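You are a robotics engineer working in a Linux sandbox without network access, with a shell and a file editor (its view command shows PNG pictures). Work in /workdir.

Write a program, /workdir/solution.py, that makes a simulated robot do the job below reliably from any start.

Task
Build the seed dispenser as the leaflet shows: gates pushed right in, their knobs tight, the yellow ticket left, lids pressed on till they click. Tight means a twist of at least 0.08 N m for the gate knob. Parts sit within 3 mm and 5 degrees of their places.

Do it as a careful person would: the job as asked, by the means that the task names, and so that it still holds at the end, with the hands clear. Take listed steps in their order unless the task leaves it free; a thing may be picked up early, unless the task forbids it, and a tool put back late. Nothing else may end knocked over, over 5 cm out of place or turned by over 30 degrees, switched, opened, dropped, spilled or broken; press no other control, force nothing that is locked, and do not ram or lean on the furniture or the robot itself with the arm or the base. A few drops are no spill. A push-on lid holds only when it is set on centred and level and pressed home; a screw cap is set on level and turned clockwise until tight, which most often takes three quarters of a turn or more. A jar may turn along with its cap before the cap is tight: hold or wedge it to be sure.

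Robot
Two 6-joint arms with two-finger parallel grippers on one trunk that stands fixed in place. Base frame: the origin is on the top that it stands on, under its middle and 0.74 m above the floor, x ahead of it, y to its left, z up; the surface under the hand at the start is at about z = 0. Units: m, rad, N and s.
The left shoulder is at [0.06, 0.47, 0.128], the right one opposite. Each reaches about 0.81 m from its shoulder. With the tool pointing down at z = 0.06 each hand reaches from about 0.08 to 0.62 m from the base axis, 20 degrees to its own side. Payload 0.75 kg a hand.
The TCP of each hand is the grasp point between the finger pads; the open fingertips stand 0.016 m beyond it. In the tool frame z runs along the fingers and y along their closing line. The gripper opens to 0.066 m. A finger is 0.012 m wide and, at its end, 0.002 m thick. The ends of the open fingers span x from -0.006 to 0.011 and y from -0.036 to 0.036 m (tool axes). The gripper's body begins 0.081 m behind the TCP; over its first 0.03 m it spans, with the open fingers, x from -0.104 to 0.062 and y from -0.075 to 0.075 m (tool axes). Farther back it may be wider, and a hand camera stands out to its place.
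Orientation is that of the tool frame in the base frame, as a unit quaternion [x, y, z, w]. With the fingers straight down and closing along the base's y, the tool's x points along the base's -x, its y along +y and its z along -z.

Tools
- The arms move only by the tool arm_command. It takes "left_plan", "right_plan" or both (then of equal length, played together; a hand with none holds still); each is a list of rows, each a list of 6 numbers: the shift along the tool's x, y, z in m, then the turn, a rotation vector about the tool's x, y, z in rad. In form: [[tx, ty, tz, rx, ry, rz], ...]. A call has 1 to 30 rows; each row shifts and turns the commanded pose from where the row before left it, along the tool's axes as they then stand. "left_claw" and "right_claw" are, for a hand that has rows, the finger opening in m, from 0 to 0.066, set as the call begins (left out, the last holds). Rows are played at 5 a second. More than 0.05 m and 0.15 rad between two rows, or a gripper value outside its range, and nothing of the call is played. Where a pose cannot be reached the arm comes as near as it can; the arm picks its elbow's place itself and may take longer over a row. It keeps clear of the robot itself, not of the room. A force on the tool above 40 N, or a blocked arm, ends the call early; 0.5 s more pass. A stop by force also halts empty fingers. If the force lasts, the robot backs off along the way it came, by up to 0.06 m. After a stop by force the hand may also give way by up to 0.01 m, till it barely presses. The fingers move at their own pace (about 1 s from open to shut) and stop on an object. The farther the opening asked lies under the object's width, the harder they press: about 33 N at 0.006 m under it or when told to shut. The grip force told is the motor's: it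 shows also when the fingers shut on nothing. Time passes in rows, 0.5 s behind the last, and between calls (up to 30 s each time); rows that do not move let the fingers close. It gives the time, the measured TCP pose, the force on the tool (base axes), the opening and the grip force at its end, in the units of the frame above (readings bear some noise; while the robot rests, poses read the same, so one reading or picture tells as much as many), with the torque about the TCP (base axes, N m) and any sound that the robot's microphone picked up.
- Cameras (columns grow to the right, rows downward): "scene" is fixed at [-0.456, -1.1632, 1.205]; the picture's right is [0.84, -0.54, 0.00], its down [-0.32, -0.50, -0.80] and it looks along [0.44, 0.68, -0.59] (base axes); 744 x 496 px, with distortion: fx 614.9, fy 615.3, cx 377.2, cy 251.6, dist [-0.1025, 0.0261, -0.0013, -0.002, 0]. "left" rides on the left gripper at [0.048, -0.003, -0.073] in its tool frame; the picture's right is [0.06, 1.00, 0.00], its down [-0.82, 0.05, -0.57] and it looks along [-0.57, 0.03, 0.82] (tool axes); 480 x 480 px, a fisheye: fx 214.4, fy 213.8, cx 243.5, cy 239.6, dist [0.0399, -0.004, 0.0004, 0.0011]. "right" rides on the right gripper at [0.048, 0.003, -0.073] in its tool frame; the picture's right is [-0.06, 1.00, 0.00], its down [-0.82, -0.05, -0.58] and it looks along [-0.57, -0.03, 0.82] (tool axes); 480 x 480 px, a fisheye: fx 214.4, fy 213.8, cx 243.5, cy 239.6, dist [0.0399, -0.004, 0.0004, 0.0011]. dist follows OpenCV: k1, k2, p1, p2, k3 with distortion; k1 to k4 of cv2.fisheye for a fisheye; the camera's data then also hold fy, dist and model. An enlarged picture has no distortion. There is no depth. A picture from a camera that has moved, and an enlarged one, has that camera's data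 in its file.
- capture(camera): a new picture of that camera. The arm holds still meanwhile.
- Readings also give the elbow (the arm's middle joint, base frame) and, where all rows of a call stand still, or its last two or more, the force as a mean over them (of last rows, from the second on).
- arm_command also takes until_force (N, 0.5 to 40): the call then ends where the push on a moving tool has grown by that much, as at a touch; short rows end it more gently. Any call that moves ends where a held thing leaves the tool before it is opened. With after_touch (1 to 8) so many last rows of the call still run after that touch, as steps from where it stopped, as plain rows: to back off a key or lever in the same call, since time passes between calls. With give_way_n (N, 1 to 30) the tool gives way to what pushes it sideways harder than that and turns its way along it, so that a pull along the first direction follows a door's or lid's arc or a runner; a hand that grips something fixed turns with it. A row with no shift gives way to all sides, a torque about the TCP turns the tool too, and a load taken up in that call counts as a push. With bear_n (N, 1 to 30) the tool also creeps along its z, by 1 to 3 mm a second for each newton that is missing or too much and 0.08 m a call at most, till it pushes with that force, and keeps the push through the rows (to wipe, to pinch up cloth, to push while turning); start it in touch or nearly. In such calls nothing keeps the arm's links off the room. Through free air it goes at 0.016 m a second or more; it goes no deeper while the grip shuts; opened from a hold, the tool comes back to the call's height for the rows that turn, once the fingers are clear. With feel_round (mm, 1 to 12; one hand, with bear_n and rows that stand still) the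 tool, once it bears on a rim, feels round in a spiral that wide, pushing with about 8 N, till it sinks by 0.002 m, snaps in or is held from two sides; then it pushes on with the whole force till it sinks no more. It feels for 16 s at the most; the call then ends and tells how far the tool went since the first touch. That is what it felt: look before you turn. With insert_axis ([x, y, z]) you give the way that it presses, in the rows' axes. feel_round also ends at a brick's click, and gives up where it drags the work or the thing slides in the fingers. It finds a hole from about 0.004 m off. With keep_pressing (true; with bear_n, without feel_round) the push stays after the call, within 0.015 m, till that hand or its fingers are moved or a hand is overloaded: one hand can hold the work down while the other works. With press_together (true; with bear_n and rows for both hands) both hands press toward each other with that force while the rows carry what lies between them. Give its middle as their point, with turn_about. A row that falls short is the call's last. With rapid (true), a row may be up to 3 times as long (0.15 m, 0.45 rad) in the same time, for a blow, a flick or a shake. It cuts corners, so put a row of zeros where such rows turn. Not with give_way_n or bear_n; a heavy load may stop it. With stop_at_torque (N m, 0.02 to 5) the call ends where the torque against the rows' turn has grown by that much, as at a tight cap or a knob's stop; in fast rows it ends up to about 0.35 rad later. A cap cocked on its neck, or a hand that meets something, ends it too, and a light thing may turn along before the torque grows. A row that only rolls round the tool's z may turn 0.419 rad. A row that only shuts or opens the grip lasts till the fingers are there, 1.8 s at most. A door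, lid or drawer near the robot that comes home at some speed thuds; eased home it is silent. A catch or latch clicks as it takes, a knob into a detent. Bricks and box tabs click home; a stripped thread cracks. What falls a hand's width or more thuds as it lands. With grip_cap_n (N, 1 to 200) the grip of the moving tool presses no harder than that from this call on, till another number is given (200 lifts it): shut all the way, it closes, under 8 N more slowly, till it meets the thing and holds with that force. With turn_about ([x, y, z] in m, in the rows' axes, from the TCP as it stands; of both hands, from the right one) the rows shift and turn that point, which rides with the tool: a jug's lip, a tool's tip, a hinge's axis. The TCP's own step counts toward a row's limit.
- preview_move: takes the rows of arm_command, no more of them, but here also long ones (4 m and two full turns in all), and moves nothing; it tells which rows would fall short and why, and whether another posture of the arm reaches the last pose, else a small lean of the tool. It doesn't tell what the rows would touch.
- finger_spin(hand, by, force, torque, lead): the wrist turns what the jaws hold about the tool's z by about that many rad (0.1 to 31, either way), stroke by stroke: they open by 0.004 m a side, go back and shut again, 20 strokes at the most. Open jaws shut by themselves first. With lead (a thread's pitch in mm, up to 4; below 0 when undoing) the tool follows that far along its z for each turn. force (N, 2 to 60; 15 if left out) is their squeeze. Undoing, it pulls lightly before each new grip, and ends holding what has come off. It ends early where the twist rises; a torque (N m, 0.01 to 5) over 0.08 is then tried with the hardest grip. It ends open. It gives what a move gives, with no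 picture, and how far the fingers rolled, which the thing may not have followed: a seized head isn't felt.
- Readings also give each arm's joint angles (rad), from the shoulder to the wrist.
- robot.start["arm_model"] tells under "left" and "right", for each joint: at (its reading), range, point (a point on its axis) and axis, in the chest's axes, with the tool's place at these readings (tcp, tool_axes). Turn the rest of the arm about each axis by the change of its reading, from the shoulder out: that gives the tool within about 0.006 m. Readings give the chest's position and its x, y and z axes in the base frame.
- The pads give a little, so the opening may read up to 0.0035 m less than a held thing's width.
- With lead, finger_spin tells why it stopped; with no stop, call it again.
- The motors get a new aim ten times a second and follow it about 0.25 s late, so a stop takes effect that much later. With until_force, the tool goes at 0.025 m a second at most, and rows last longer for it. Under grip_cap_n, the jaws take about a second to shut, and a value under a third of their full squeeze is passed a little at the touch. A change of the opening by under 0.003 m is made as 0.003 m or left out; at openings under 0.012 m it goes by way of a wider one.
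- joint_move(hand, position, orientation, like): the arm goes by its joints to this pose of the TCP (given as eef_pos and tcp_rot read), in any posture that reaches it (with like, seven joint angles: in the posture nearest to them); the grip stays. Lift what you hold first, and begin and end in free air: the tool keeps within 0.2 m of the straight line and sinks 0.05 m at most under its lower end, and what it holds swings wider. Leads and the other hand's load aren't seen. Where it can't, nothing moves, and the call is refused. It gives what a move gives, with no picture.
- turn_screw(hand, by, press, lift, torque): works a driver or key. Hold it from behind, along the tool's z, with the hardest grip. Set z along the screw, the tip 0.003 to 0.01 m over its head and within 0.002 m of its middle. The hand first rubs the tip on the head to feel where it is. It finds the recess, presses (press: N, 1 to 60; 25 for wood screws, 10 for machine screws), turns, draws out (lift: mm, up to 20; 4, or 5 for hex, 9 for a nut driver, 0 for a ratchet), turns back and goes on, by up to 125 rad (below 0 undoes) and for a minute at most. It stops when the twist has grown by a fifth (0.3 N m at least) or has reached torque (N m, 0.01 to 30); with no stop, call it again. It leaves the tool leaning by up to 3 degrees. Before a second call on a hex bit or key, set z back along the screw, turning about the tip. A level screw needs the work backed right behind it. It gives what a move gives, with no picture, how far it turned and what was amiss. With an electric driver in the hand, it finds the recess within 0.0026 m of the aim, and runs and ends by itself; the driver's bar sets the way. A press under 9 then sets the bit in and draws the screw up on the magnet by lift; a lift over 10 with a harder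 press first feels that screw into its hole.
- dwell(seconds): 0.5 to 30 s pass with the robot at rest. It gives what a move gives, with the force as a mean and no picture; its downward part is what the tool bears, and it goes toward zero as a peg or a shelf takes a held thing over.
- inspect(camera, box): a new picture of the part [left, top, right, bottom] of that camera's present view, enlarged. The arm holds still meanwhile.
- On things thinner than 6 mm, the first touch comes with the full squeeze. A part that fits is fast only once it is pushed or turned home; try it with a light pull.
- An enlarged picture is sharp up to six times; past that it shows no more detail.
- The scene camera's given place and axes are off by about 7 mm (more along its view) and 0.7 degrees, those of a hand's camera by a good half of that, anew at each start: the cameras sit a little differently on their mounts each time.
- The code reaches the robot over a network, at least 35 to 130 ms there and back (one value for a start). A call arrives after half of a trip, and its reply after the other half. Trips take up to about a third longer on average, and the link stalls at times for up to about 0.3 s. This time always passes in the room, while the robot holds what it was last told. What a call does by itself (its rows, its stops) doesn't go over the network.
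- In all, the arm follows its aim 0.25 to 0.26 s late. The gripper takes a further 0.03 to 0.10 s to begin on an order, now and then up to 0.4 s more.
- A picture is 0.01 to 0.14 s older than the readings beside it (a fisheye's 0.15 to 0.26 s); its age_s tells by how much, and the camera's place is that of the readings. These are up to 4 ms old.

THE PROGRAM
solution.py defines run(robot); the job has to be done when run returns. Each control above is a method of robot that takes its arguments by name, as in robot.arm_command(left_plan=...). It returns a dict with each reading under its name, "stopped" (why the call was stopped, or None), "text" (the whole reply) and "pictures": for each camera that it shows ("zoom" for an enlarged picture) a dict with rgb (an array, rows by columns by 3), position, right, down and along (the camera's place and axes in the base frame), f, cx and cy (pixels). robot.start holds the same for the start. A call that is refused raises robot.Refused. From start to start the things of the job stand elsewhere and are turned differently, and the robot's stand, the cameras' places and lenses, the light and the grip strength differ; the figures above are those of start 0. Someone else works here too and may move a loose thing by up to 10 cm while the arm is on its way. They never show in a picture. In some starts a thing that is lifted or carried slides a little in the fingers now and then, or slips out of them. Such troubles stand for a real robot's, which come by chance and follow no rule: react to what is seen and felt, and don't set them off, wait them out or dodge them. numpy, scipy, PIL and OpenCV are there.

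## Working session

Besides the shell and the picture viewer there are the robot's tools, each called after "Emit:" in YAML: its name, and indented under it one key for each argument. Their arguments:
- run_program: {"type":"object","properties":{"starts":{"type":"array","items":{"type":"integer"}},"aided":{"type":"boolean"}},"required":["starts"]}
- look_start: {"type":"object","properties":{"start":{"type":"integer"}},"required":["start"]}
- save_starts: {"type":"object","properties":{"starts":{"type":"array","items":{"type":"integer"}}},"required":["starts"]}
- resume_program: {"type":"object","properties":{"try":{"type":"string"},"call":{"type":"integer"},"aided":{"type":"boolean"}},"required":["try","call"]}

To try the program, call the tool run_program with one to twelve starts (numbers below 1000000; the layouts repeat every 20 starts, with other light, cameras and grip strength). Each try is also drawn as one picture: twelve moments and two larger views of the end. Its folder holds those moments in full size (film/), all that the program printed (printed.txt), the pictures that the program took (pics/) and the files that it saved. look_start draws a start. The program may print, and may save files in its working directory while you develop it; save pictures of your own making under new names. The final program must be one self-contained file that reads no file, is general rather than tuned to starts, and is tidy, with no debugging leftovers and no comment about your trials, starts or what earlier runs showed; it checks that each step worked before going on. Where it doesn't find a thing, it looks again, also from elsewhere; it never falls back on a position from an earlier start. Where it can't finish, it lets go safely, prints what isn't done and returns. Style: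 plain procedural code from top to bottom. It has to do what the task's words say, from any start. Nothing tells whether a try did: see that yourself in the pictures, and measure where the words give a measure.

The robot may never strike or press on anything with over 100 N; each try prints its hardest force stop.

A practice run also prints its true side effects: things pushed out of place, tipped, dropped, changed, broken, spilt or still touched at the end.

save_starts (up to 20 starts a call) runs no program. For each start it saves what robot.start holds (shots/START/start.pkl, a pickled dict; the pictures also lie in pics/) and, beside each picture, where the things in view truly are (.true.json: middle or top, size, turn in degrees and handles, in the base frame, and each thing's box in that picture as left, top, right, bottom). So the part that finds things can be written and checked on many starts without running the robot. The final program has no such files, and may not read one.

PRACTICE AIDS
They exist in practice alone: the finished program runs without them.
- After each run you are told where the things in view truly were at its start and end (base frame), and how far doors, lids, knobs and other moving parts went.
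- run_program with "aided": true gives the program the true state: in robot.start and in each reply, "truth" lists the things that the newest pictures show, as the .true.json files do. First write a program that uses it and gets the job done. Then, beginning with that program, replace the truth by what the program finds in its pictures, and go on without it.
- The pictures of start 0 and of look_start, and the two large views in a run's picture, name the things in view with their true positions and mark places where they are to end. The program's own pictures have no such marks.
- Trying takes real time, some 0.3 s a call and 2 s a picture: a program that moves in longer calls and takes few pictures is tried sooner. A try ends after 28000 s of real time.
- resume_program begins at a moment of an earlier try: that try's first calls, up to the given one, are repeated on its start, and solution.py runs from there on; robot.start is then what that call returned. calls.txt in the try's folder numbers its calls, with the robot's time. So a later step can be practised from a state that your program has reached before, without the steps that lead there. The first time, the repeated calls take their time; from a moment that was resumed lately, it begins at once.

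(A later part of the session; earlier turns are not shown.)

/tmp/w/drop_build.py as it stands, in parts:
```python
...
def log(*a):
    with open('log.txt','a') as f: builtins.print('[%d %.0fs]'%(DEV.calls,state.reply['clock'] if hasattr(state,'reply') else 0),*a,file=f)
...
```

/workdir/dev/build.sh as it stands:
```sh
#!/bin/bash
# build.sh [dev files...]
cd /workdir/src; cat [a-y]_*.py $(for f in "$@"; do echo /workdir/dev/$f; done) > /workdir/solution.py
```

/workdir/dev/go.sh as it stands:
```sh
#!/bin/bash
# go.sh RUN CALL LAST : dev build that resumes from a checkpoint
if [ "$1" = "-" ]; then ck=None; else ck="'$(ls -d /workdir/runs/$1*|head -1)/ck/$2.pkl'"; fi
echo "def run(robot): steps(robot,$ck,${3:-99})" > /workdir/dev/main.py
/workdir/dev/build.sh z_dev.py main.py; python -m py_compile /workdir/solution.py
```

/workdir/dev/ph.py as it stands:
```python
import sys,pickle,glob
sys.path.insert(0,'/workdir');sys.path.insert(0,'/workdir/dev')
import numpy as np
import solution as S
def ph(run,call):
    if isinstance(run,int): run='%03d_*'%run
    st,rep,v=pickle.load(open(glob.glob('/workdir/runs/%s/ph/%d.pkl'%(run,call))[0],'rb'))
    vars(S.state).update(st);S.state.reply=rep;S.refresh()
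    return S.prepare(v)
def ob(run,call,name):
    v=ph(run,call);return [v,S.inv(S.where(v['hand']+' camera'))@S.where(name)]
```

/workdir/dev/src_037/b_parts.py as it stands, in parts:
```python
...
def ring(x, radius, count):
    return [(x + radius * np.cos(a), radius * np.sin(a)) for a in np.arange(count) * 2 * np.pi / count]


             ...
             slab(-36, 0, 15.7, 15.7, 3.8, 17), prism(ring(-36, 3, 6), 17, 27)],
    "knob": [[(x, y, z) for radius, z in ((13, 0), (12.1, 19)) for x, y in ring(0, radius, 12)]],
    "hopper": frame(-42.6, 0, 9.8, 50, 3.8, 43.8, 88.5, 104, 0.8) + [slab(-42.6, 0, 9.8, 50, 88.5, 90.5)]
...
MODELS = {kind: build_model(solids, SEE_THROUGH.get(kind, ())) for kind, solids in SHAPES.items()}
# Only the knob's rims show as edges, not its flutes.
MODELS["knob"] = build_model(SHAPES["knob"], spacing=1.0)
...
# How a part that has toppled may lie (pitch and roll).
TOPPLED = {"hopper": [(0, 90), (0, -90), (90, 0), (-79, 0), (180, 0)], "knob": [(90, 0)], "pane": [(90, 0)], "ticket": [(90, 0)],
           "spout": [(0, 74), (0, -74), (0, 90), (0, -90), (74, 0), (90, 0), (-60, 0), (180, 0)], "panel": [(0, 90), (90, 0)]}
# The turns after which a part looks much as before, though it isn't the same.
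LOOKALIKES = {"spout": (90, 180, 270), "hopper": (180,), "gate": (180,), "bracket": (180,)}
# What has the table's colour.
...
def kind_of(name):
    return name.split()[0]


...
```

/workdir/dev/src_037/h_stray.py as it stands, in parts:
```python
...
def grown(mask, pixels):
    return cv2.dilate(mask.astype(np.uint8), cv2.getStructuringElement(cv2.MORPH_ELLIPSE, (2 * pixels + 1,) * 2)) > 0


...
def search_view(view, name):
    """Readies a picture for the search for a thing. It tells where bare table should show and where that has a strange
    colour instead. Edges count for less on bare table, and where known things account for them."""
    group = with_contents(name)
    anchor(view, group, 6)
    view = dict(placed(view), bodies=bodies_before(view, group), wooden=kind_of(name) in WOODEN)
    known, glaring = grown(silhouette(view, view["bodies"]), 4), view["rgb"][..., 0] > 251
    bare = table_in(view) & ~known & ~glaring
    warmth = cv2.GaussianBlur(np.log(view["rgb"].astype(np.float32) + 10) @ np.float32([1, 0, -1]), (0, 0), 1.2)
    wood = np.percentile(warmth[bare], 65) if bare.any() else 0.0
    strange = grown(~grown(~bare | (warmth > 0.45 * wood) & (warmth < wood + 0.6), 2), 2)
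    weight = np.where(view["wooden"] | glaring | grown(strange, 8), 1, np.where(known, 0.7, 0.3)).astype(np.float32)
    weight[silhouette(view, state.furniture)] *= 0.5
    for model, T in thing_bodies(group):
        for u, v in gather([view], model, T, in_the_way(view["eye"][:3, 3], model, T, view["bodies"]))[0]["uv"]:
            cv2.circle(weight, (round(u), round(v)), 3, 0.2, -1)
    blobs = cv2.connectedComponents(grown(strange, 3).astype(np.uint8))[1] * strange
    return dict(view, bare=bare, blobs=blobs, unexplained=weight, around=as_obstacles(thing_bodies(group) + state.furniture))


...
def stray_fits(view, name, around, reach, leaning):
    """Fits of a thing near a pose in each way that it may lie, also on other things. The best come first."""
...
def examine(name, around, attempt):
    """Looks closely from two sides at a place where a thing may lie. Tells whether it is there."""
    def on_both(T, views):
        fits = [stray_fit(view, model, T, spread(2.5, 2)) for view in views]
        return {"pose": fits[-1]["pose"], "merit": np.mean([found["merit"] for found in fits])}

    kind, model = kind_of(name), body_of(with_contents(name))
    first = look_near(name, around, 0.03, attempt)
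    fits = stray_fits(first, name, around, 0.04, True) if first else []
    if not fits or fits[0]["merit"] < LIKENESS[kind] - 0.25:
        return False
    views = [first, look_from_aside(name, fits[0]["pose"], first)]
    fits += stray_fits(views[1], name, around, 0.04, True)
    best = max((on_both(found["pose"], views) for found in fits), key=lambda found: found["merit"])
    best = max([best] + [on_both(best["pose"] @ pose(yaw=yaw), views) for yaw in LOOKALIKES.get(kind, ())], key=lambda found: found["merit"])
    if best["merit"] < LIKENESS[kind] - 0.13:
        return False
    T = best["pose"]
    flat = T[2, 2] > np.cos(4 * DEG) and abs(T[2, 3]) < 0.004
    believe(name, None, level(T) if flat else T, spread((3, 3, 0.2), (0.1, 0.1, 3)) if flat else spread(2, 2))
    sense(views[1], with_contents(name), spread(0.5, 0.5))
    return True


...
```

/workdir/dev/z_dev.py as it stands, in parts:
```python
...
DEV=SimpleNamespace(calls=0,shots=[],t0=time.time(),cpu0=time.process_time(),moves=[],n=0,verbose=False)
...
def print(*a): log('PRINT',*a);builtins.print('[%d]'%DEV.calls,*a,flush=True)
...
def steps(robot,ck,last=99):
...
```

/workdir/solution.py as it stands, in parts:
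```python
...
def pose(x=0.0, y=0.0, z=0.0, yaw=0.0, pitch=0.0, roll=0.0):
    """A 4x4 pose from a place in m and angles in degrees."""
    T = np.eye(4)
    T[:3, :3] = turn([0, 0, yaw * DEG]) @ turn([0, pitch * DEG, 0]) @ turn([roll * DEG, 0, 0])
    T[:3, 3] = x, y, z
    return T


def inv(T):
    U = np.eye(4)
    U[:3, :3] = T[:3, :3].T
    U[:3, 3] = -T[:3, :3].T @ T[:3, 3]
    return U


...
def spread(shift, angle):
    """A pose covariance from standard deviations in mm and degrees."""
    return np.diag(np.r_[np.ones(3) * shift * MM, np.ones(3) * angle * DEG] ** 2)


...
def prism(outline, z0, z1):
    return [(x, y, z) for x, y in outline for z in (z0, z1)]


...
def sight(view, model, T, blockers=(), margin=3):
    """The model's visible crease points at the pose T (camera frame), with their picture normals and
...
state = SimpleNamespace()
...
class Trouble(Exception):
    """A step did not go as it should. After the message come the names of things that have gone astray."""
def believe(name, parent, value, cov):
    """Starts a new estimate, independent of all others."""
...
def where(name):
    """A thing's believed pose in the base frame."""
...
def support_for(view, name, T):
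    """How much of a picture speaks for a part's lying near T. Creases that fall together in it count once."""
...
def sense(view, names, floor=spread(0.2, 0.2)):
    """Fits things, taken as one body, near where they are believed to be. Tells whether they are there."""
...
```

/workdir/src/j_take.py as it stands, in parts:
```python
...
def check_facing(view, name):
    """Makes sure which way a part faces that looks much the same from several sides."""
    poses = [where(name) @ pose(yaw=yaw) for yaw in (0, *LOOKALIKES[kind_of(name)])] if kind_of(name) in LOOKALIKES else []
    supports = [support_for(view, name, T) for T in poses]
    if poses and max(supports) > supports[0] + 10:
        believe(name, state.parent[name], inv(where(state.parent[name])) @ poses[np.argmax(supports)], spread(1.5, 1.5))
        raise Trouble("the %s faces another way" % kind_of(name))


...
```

View /tmp/a.png

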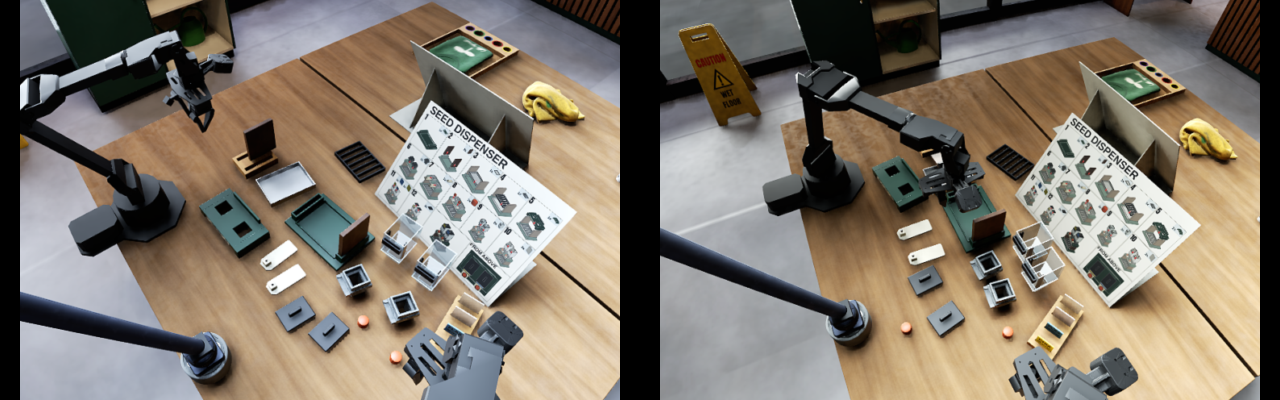

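```bash
cd /workdir; python - <<'E'
from PIL import Image
import glob
f=sorted(glob.glob('/workdir/runs/030_start9/film/*'))
ims=[Image.open(f[k]).convert('RGB').crop((100,60,420,300)).resize((640,480),Image.LANCZOS) for k in (7,8,10)]
o=Image.new('RGB',(1920,480))
for k,i in enumerate(ims): o.paste(i,(640*k,0))
o.save('/tmp/a.png')
E
grep -v accept runs/030_start9/log.txt | awk -F'[][ ]' '$2>=108 && $2<=113' | cut -c1-150 | head; for r in runs/03[0-7]*; do grep -h -A1 "   > arm_command.*left the tool" $r/log.txt 2>/dev/null | head -0; grep -h -B12 "   > arm_command.*left the tool" $r/log.txt 2>/dev/null | grep "opening\|in hand\|left the tool\|PUT" | cut -c1-62 | tr '\n' '|' | sed 's/  */ /g'; grep -q "left the tool" $r/log.txt 2>/dev/null && echo " $r"; done
```

```text
[108 134s]   opening 11.1 grip 32.8
[110 136s]   in hand [-1.4  0.  -2.8 -0.1  0.  -0. ]
[110 136s] CHECKPOINT holding panel 1 call 110 real 187 cpu 11
[111 136s]    > arm_command stopped in row 6 (left hand): the held thing left the tool; the commanded pose is now the measured one
[111 138s] PRINT panel: the left arm was stopped: stopped in row 6 (left hand): the held thing left the tool; the commanded pose is now the measured o
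[111 138s] RECOVER {'left': (['panel 1'], 0.0), 'right': ([], 0.066)} set()
[111 138s] CHECKPOINT trouble call 111 real 189 cpu 11
[113 140s]     mv go 41.1 aside [ 25.6 130.4   0. ] turn [ 0.2 -0.2 -0.5] F [0.8, 0.3, 2.2] M [-0.02, -0.01, -0.01] e [-0.  -0.2 -0.  -0.   0.   0. ] 
[716 1024s] in hand [ 1.2 -0. -0.1 0.6 0.5 -0.3]|[716 1024s] PUT right hopper 1 [240. 75. 0. 0. 0. 30.]|[718 1032s] in hand [ 1.2 -0. -0.2 0.6 0.5 -0.3]|[737 1058s] opening 57.2 grip 32.9|[739 1060s] in hand [-0.9 0. -1.6 -0.1 -0. 0.2]|[740 1060s] > arm_command stopped in row 5 (left hand): the| runs/030_start6
[108 134s] opening 11.1 grip 32.8|[110 136s] in hand [-1.4 0. -2.8 -0.1 0. -0. ]|[111 136s] > arm_command stopped in row 6 (left hand): the | runs/030_start9
[419 558s] opening 14.9 grip 32.9|[421 560s] in hand [ 1.9 0. -0.8 0.5 0.3 -0.6]|[422 560s] > arm_command stopped in row 4 (left hand): the | runs/032_start15
[365 444s] opening 47.6 grip 33.4|[366 444s] > arm_command stopped in row 7 (left hand): the | runs/032_start16
[274 370s] in hand [-0. 0.1 -1.4 0.1 0.1 0.1]|[280 383s] > arm_command stopped in row 4 (left hand): the | runs/032_start17
[313 416s] opening 47.9 grip 33.4|[315 418s] in hand [-0.1 -0.1 0. -0.5 -0.4 0.1]|[315 418s] PUT right spout 1 [215. -50. 0. 0. 0. 0.]|[317 422s] in hand [-0.1 -0.1 0. -0.5 -0.3 0.1]|[338 450s] opening 47.9 grip 33.1|[339 450s] > arm_command stopped in row 7 (left hand): the | runs/032_start18
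[117 149s] opening 11.2 grip 27.7|[119 151s] in hand [-1.3 0.1 -1.9 0. -0.2 0.1]|[120 151s] > arm_command stopped in row 4 (left hand): the | runs/032_start19
[152 188s] opening 2.4 grip 33.2|[153 188s] > arm_command stopped in row 7 (left hand): the | runs/032_start20
[273 343s] opening 47.8 grip 32.6|[275 345s] in hand [ 1.9 -0. 0.5 0.2 -0.1 0.1]|[276 345s] > arm_command stopped in row 6 (left hand): the | runs/032_start23
[193 245s] opening 46.8 grip 25.6|[194 245s] > arm_command stopped in row 8 (left hand): the |[312 398s] opening 48.0 grip 25.4|[314 400s] in hand [ 0.7 -0. -1.4 0.3 -0.1 -0. ]|[315 400s] > arm_command stopped in row 5 (left hand): the | runs/033_start47
[182 210s] opening 52.6 grip 32.8|[184 212s] in hand [-0.2 0. -1.4 -0.3 -0.4 0.2]|[185 212s] > arm_command stopped in row 5 (left hand): the | runs/034_start1
[257 344s] opening 47.8 grip 32.6|[259 346s] in hand [-0.9 0.1 -1.2 0.3 0.1 -0.4]|[260 346s] > arm_command stopped in row 8 (left hand): the | runs/034_start6
[271 349s] opening 52.8 grip 25.8|[273 351s] in hand [-1.2 0. -0.9 -0.1 -0.4 0.3]|[274 351s] > arm_command stopped in row 4 (left hand): the | runs/035_start65
[75 94s] opening 11.2 grip 28.3|[76 94s] > arm_command stopped in row 8 (left hand): the he|[146 188s] opening 11.2 grip 27.8|[147 188s] > arm_command stopped in row 7 (left hand): the |[883 1216s] in hand [ 0.5 0. -0.3 -1.1 -0.3 0.2]|[902 1243s] opening 57.3 grip 28.2|[904 1246s] in hand [-0.2 -0. -1.6 0.2 0. 0.1]|[905 1246s] > arm_command stopped in row 5 (left hand): the| runs/035_start69
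[412 570s] opening 55.4 grip 32.7|[413 570s] > arm_command stopped in row 7 (right hand): the| runs/037_start1
[351 444s] opening 52.8 grip 33.2|[352 444s] > arm_command stopped in row 5 (left hand): the |[1100 1583s] in hand [-1.7 0. -0.6 -0.7 -0.1 0.5]|[1100 1583s] PUT right hopper 2 [284. 62. 0. 0. 0. 30.|[1102 1591s] in hand [-1.7 0. -0.6 -0.8 -0.1 0.5]|[1121 1617s] opening 57.2 grip 32.7|[1122 1617s] > arm_command stopped in row 7 (left hand): th| runs/037_start6
[248 306s] opening 46.7 grip 33.3|[250 308s] in hand [ 2.1 -0.2 3. 1.6 -1.6 -0.1]|[251 308s] > arm_command heard: thud | stopped in row 6 (le| runs/037_start9
```

View /tmp/a.png

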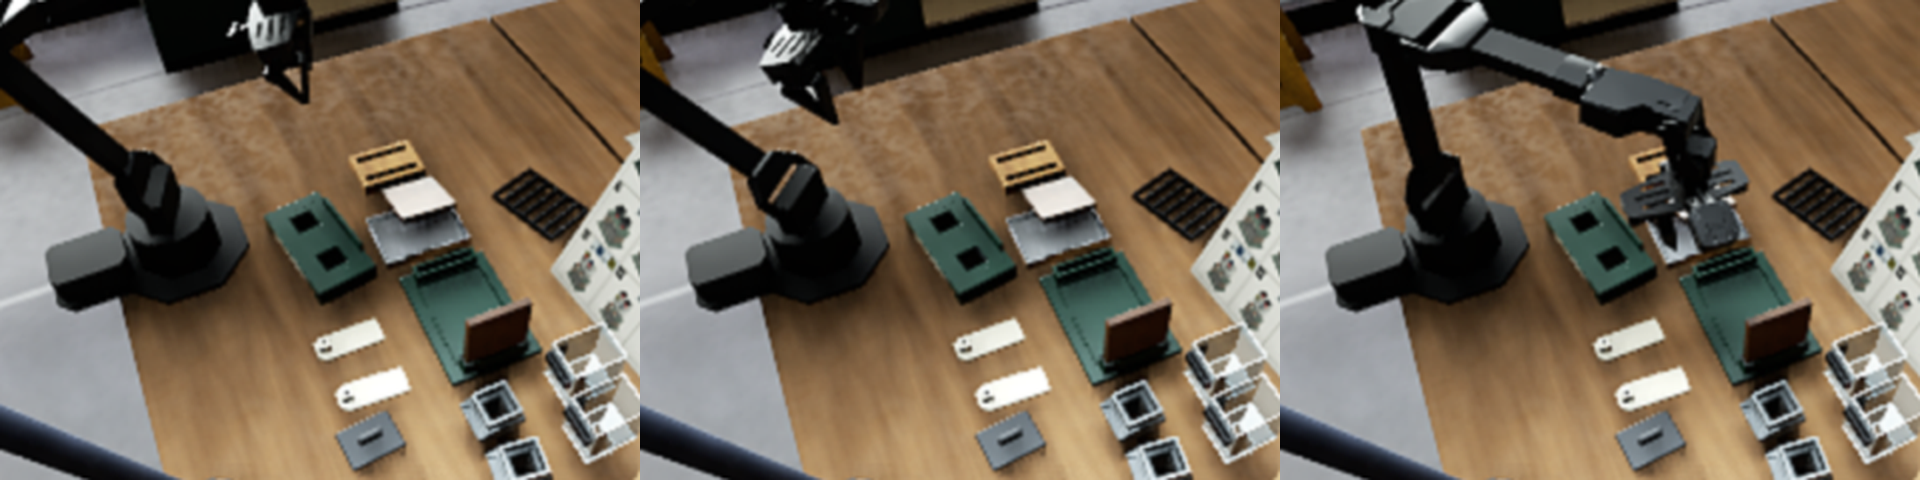

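```bash
cd /workdir; python - <<'E'
p='/workdir/src/b_parts.py';s=open(p).read()
s=s.replace('''    "knob": [[(x, y, z) for radius, z in ((13, 0), (12.1, 19)) for x, y in ring(0, radius, 12)]],''','''    "knob": [[(x, y, z) for radius, z in ((13, 0), (12.1, 19)) for x, y in ring(0, radius, 12)], prism(ring(0, 3.6, 12), -0.2, 1)],''')
s=s.replace("# Only the knob's rims show as edges, not its flutes.","# Only the rims of the knob and of its hole show as edges, not its flutes.")
s=s.replace('''"knob": [(90, 0)], "pane"''','''"knob": [(90, 0), (180, 0)], "pane"''')
s=s.replace('''LOOKALIKES = {"spout": (90, 180, 270), "hopper": (180,), "gate": (180,), "bracket": (180,)}''',
'''LOOKALIKES = {"spout": [pose(yaw=90), pose(yaw=180), pose(yaw=270)], "hopper": [pose(yaw=180)], "gate": [pose(yaw=180)],
              "bracket": [pose(yaw=180)], "knob": [pose(0, 0, 0.019, roll=180)]}''')
open(p,'w').write(s)
p='/workdir/src/j_take.py';s=open(p).read()
s=s.replace('''    poses = [where(name) @ pose(yaw=yaw) for yaw in (0, *LOOKALIKES[kind_of(name)])] if kind_of(name) in LOOKALIKES else []
    supports = [support_for(view, name, T) for T in poses]
    if poses and max(supports) > supports[0] + 10:
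        believe(name, state.parent[name], inv(where(state.parent[name])) @ poses[np.argmax(supports)], spread(1.5, 1.5))
        raise Trouble("the %s faces another way" % kind_of(name))
''','''    turns = [np.eye(4)] + LOOKALIKES.get(kind_of(name), [])
    supports = [support_for(view, name, where(name) @ turned) for turned in turns]
    if max(supports) > supports[0] + 10:
        believe(name, state.parent[name], state.value[name] @ turns[np.argmax(supports)], spread(1.5, 1.5))
        raise Trouble("the %s faces another way" % kind_of(name))
''')
open(p,'w').write(s)
p='/workdir/src/h_stray.py';s=open(p).read()
s=s.replace('''[on_both(best["pose"] @ pose(yaw=yaw), views) for yaw in LOOKALIKES.get(kind, ())]''','''[on_both(best["pose"] @ turned, views) for turned in LOOKALIKES.get(kind, ())]''')
open(p,'w').write(s)
E
dev/build.sh; cat > /tmp/w/k1.py <<'E'
import sys,re,glob,pickle
sys.path.insert(0,'/workdir/dev')
from ph import *
from solution import *
import solution as S
from PIL import Image
v=ph('037_start8',859);v=search_view(v,'knob 1')
fs=stray_fits(v,'knob 1',pose(.229,.063,0,-24),.04,True)
for f in fs[:4]: print(round(f['match'],2),round(f['merit'],2),f['pose'][:3,3].round(3),f['pose'][2,2].round(2),[round(support_for(v,'knob 1',f['pose']@t)) for t in (np.eye(4),LOOKALIKES['knob'][0])])
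im=v['rgb'].copy();s=sight(v,MODELS['knob'],inv(v['eye'])@fs[0]['pose'])
for x,y in s['uv'].round().astype(int): im[y,x]=(0,0,255)
Image.fromarray(im[::-1,::-1]).resize((800,800)).save('/tmp/a.png')
R=[]
for d in sorted(glob.glob('/workdir/runs/036_start7[2-7]')+glob.glob('/workdir/runs/037_start[2-7]')):
    r=d.split('/')[-1]
    for l in open(d+'/log.txt'):
        m=re.match(r'\[(\d+) \S+\s+accept #\d+ (\w) (knob \d) m=',l)
        if not m: continue
        c,h,n=int(m[1]),m[2],m[3]
        try: v=ph(r,c)
        except Exception: continue
        if v['hand'][0]!=h or S.state.parent.get(n,1) is not None or not sense(v,[n]): continue
        a,b=[support_for(v,n,where(n)@t) for t in (np.eye(4),LOOKALIKES['knob'][0])];R.append((round(a-b),r[4:],c))
R.sort();print(len(R),R[:8],R[len(R)//2])
E
python /tmp/w/k1.py
```

```text
0.42 0.2 [0.245 0.03  0.017] -0.47 [0, 0]
0.41 0.19 [0.245 0.03  0.018] -0.47 [0, 0]
0.41 0.19 [0.221 0.031 0.021] -0.47 [1, 1]
0.41 0.19 [0.221 0.031 0.021] -0.47 [1, 1]
124 [(-1, 'start7', 866), (0, 'start7', 292), (1, 'start2', 787), (3, 'start2', 785), (4, 'start7', 890), (5, 'start7', 871), (6, 'start2', 805), (8, 'start7', 895)] (28, 'start3', 727)
```

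View /tmp/a.png

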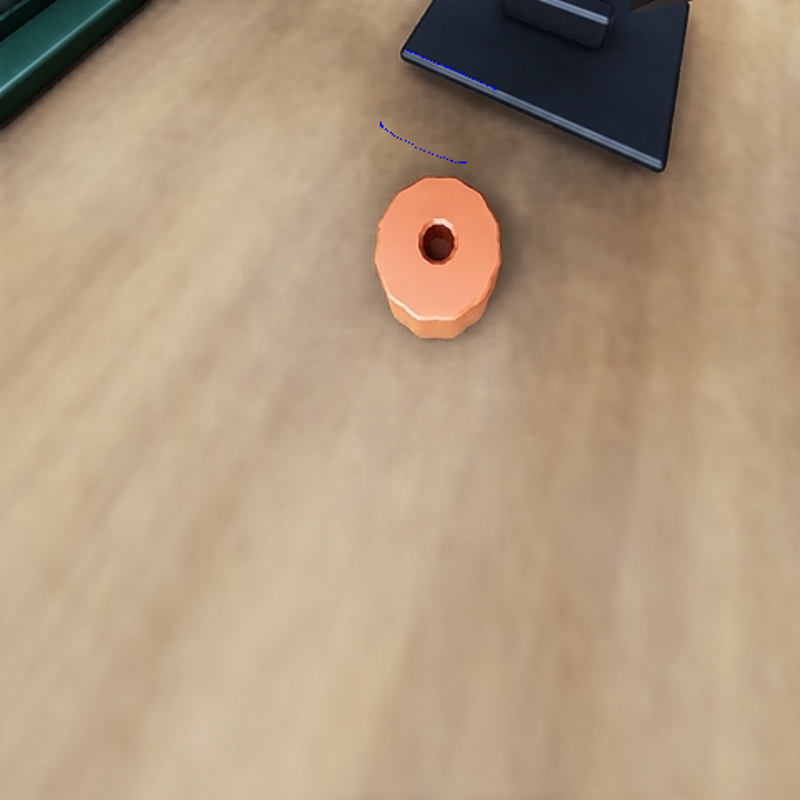

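```bash
cd /workdir; cat > /tmp/w/k2.py <<'E'
import sys,re,glob,pickle
sys.path.insert(0,'/workdir/dev')
from ph import *
from solution import *
import solution as S
from PIL import Image
ims=[]
for r,c in [('037_start8',859),('037_start8',857),('037_start7',863),('037_start7',860),('037_start0',1346),('037_start9',591),('037_start2',0),('037_start3',0),('037_start4',0),('037_start5',0),('037_start6',0),('037_start1',0)]:
    cs=[int(m[1]) for m in re.finditer(r'\[(\d+) \S+ STRAY',open('/workdir/runs/%s/log.txt'%r).read())]
    c=min(cs,key=lambda x:abs(x-c));v=ph(r,c);w=search_view(v,'knob 1')
    L=cv2.GaussianBlur(np.log(v['rgb'].astype(np.float32)+10),(0,0),1.2);t=L@np.float32([1,-2,1]);bare=w['bare'];t=t-np.median(t[bare])
    a=v['rgb'].copy();a[w['blobs']>0]=(0,0,255);a[bare&(np.abs(t)>.16)&(w['blobs']==0)]=(0,255,0)
    ims.append(cv2.resize(a[::-1,::-1],(320,320),interpolation=cv2.INTER_AREA));print(r,c,np.percentile(t[bare&(w['blobs']==0)],[.1,1,99,99.9]).round(2))
Image.fromarray(np.vstack([np.hstack(ims[i:i+4]) for i in (0,4,8)])).save('/tmp/a.png')
E
python /tmp/w/k2.py
```

```text
037_start8 859 [-0.05 -0.03  0.2   0.23]
037_start8 857 [-0.04 -0.03  0.05  0.18]
037_start7 863 [-0.04 -0.03  0.05  0.07]
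037_start7 861 [-0.04 -0.03  0.03  0.07]
037_start0 1346 [-0.04 -0.03  0.03  0.06]
037_start9 590 [-0.06 -0.04  0.04  0.07]
037_start2 331 [-0.05 -0.04  0.06  0.17]
037_start3 274 [-0.39 -0.04  0.05  0.07]
037_start4 179 [-0.06 -0.05  0.06  0.08]
037_start5 350 [-0.06 -0.05  0.08  0.12]
037_start6 255 [-0.09 -0.07  0.07  0.09]
037_start1 318 [-0.04 -0.03  0.07  0.19]
```

View /tmp/a.png

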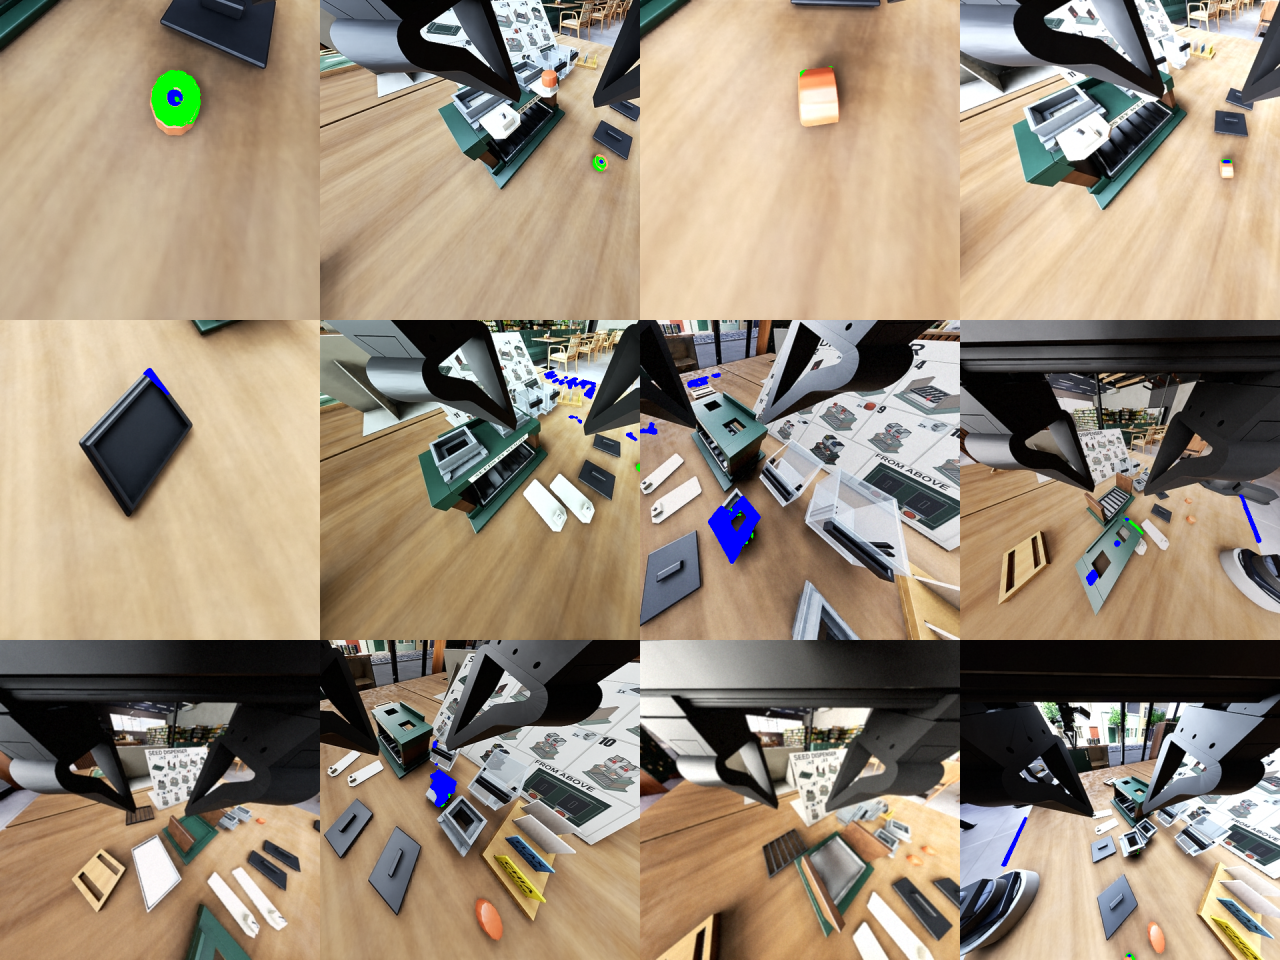

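```bash
cd /workdir; python - <<'E'
p='/workdir/src/h_stray.py';s=open(p).read()
old=s[s.index('    warmth = cv2'):s.index('    weight = np.where(view["wooden"]')]
new='''    tones = cv2.GaussianBlur(np.log(view["rgb"].astype(np.float32) + 10), (0, 0), 1.2)
    warmth, tint = tones @ np.float32([1, 0, -1]), tones @ np.float32([1, -2, 1])
    wood, cast = (np.percentile(warmth[bare], 65), np.median(tint[bare])) if bare.any() else (0.0, 0.0)
    like_wood = (warmth > 0.45 * wood) & (warmth < wood + 0.6) & (np.abs(tint - cast) < 0.12)
    strange = grown(~grown(~bare | like_wood, 2), 2)
'''
open(p,'w').write(s.replace(old,new))
E
dev/build.sh; sed -i '/^R=\[\]/,$d' /tmp/w/k1.py; python /tmp/w/k1.py; cat > dev/main.py <<'E'
DEV.rec=1
def run(robot): steps(robot,'/workdir/runs/037_start8/ck/848.pkl',11)
E
dev/build.sh z_dev.py main.py
```

```text
0.77 0.79 [0.23  0.067 0.018] -1.0 [41, 14]
0.77 0.79 [0.23  0.067 0.018] -1.0 [41, 14]
0.77 0.78 [0.23  0.067 0.018] -1.0 [41, 15]
0.77 0.78 [0.23  0.067 0.018] -1.0 [40, 16]
```

Emit:
resume_program:
  try: "037_start8"
  call: 848

```text
start 8: the program ran to its end; ended at 1498 s after 171 calls; force stops 0; side effects: none; picture: runs/039_start8/film.png
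truly, at the start (base frame, m): dispenser foot middle [0.422, 0.113, 0.018], turned -89.0 degrees; bin bracket middle [0.238, 0.296, 0.024], turned -71.0 degrees; spill pan middle [0.426, 0.298, 0.009], turned -2.0 degrees; spill grid middle [0.601, 0.259, 0.007], turned -107.0 degrees; side panel middle [0.424, 0.463, 0.062], turned -91.0 degrees; spout housing middle [0.366, -0.041, 0.032], turned -86.0 degrees; slide gate middle [0.235, 0.147, 0.014], turned -90.0 degrees; seed hopper middle [0.463, -0.062, 0.058], turned -90.0 degrees; hopper pane middle [0.479, -0.27, 0.037], turned -73.0 degrees; chia price ticket middle [0.404, -0.292, 0.029], turned -73.0 degrees; side panel middle [0.423, 0.415, 0.062], turned -91.0 degrees; spout housing middle [0.369, -0.129, 0.032], turned -84.0 degrees; slide gate middle [0.249, 0.069, 0.014], turned -93.0 degrees; seed hopper middle [0.47, -0.142, 0.058], turned -83.0 degrees; hopper pane middle [0.518, -0.258, 0.037], turned -73.0 degrees; flax price ticket middle [0.442, -0.281, 0.029], turned -73.0 degrees
truly, at the end (base frame, m): dispenser foot middle [0.422, 0.113, 0.018], turned -89.0 degrees; bin bracket middle [0.422, 0.113, 0.123], turned -89.0 degrees; spill pan middle [0.422, 0.112, 0.021], turned 91.0 degrees; spill grid middle [0.421, 0.112, 0.023], turned -89.0 degrees; side panel middle [0.423, 0.029, 0.068], turned -89.0 degrees; spout housing middle [0.417, 0.157, 0.125], turned -90.0 degrees; slide gate middle [0.395, 0.157, 0.147], turned -90.0 degrees; seed hopper middle [0.466, -0.062, 0.058], turned -91.0 degrees; hopper pane middle [0.479, -0.27, 0.037], turned -73.0 degrees; chia price ticket middle [0.404, -0.292, 0.029], turned -73.0 degrees; side panel middle [0.421, 0.197, 0.068],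 turned -89.0 degrees; spout housing middle [0.418, 0.068, 0.125], turned -89.0 degrees; slide gate middle [0.396, 0.067, 0.147], turned -89.0 degrees; seed hopper middle [0.47, -0.142, 0.058], turned -83.0 degrees; hopper pane middle [0.518, -0.258, 0.037], turned -73.0 degrees; flax price ticket middle [0.442, -0.281, 0.029], turned -73.0 degrees
solution.py:2543: UserWarning: Gimbal lock detected. Setting third angle to zero since it is not possible to uniquely determine all angles.
  if before: before(*a,**k)
[1019] 11 of 11 parts are mounted.
[1019] END mounted 11 real 2043 cpu 41
```

```bash
cd /workdir; grep "PRINT\|PUT\|GRASP" runs/039_start8/log.txt | cut -c1-130; rm -rf dev/src_040; cp -r src dev/src_040; dev/go.sh - 0 99
```

```text
[865 1229s] GRASP left knob 1 grip [-4.  0.  9.] yaw 0 tilt 140 [ 229.   72.   20. -180.    0.  129.]
[878 1252s] PUT left knob 1 [ 205.  128.   13.    0.   90. -120.]
[888 1272s] GRASP left knob 1 grip [-4.  0. 13.] yaw 0 tilt 50 [206. 131.  13. -79.  86. 160.]
[900 1289s] PUT left knob 1 [300.  -0.   0.   0.   0. -30.]
[910 1306s] GRASP left knob 1 grip [-4.  0. 11.] yaw 0 tilt 0 [300.   0.  -0.   0.  -0. -30.]
[1019 1498s] PRINT 11 of 11 parts are mounted.
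[1019 1498s] PRINT END mounted 11 real 2043 cpu 41
```

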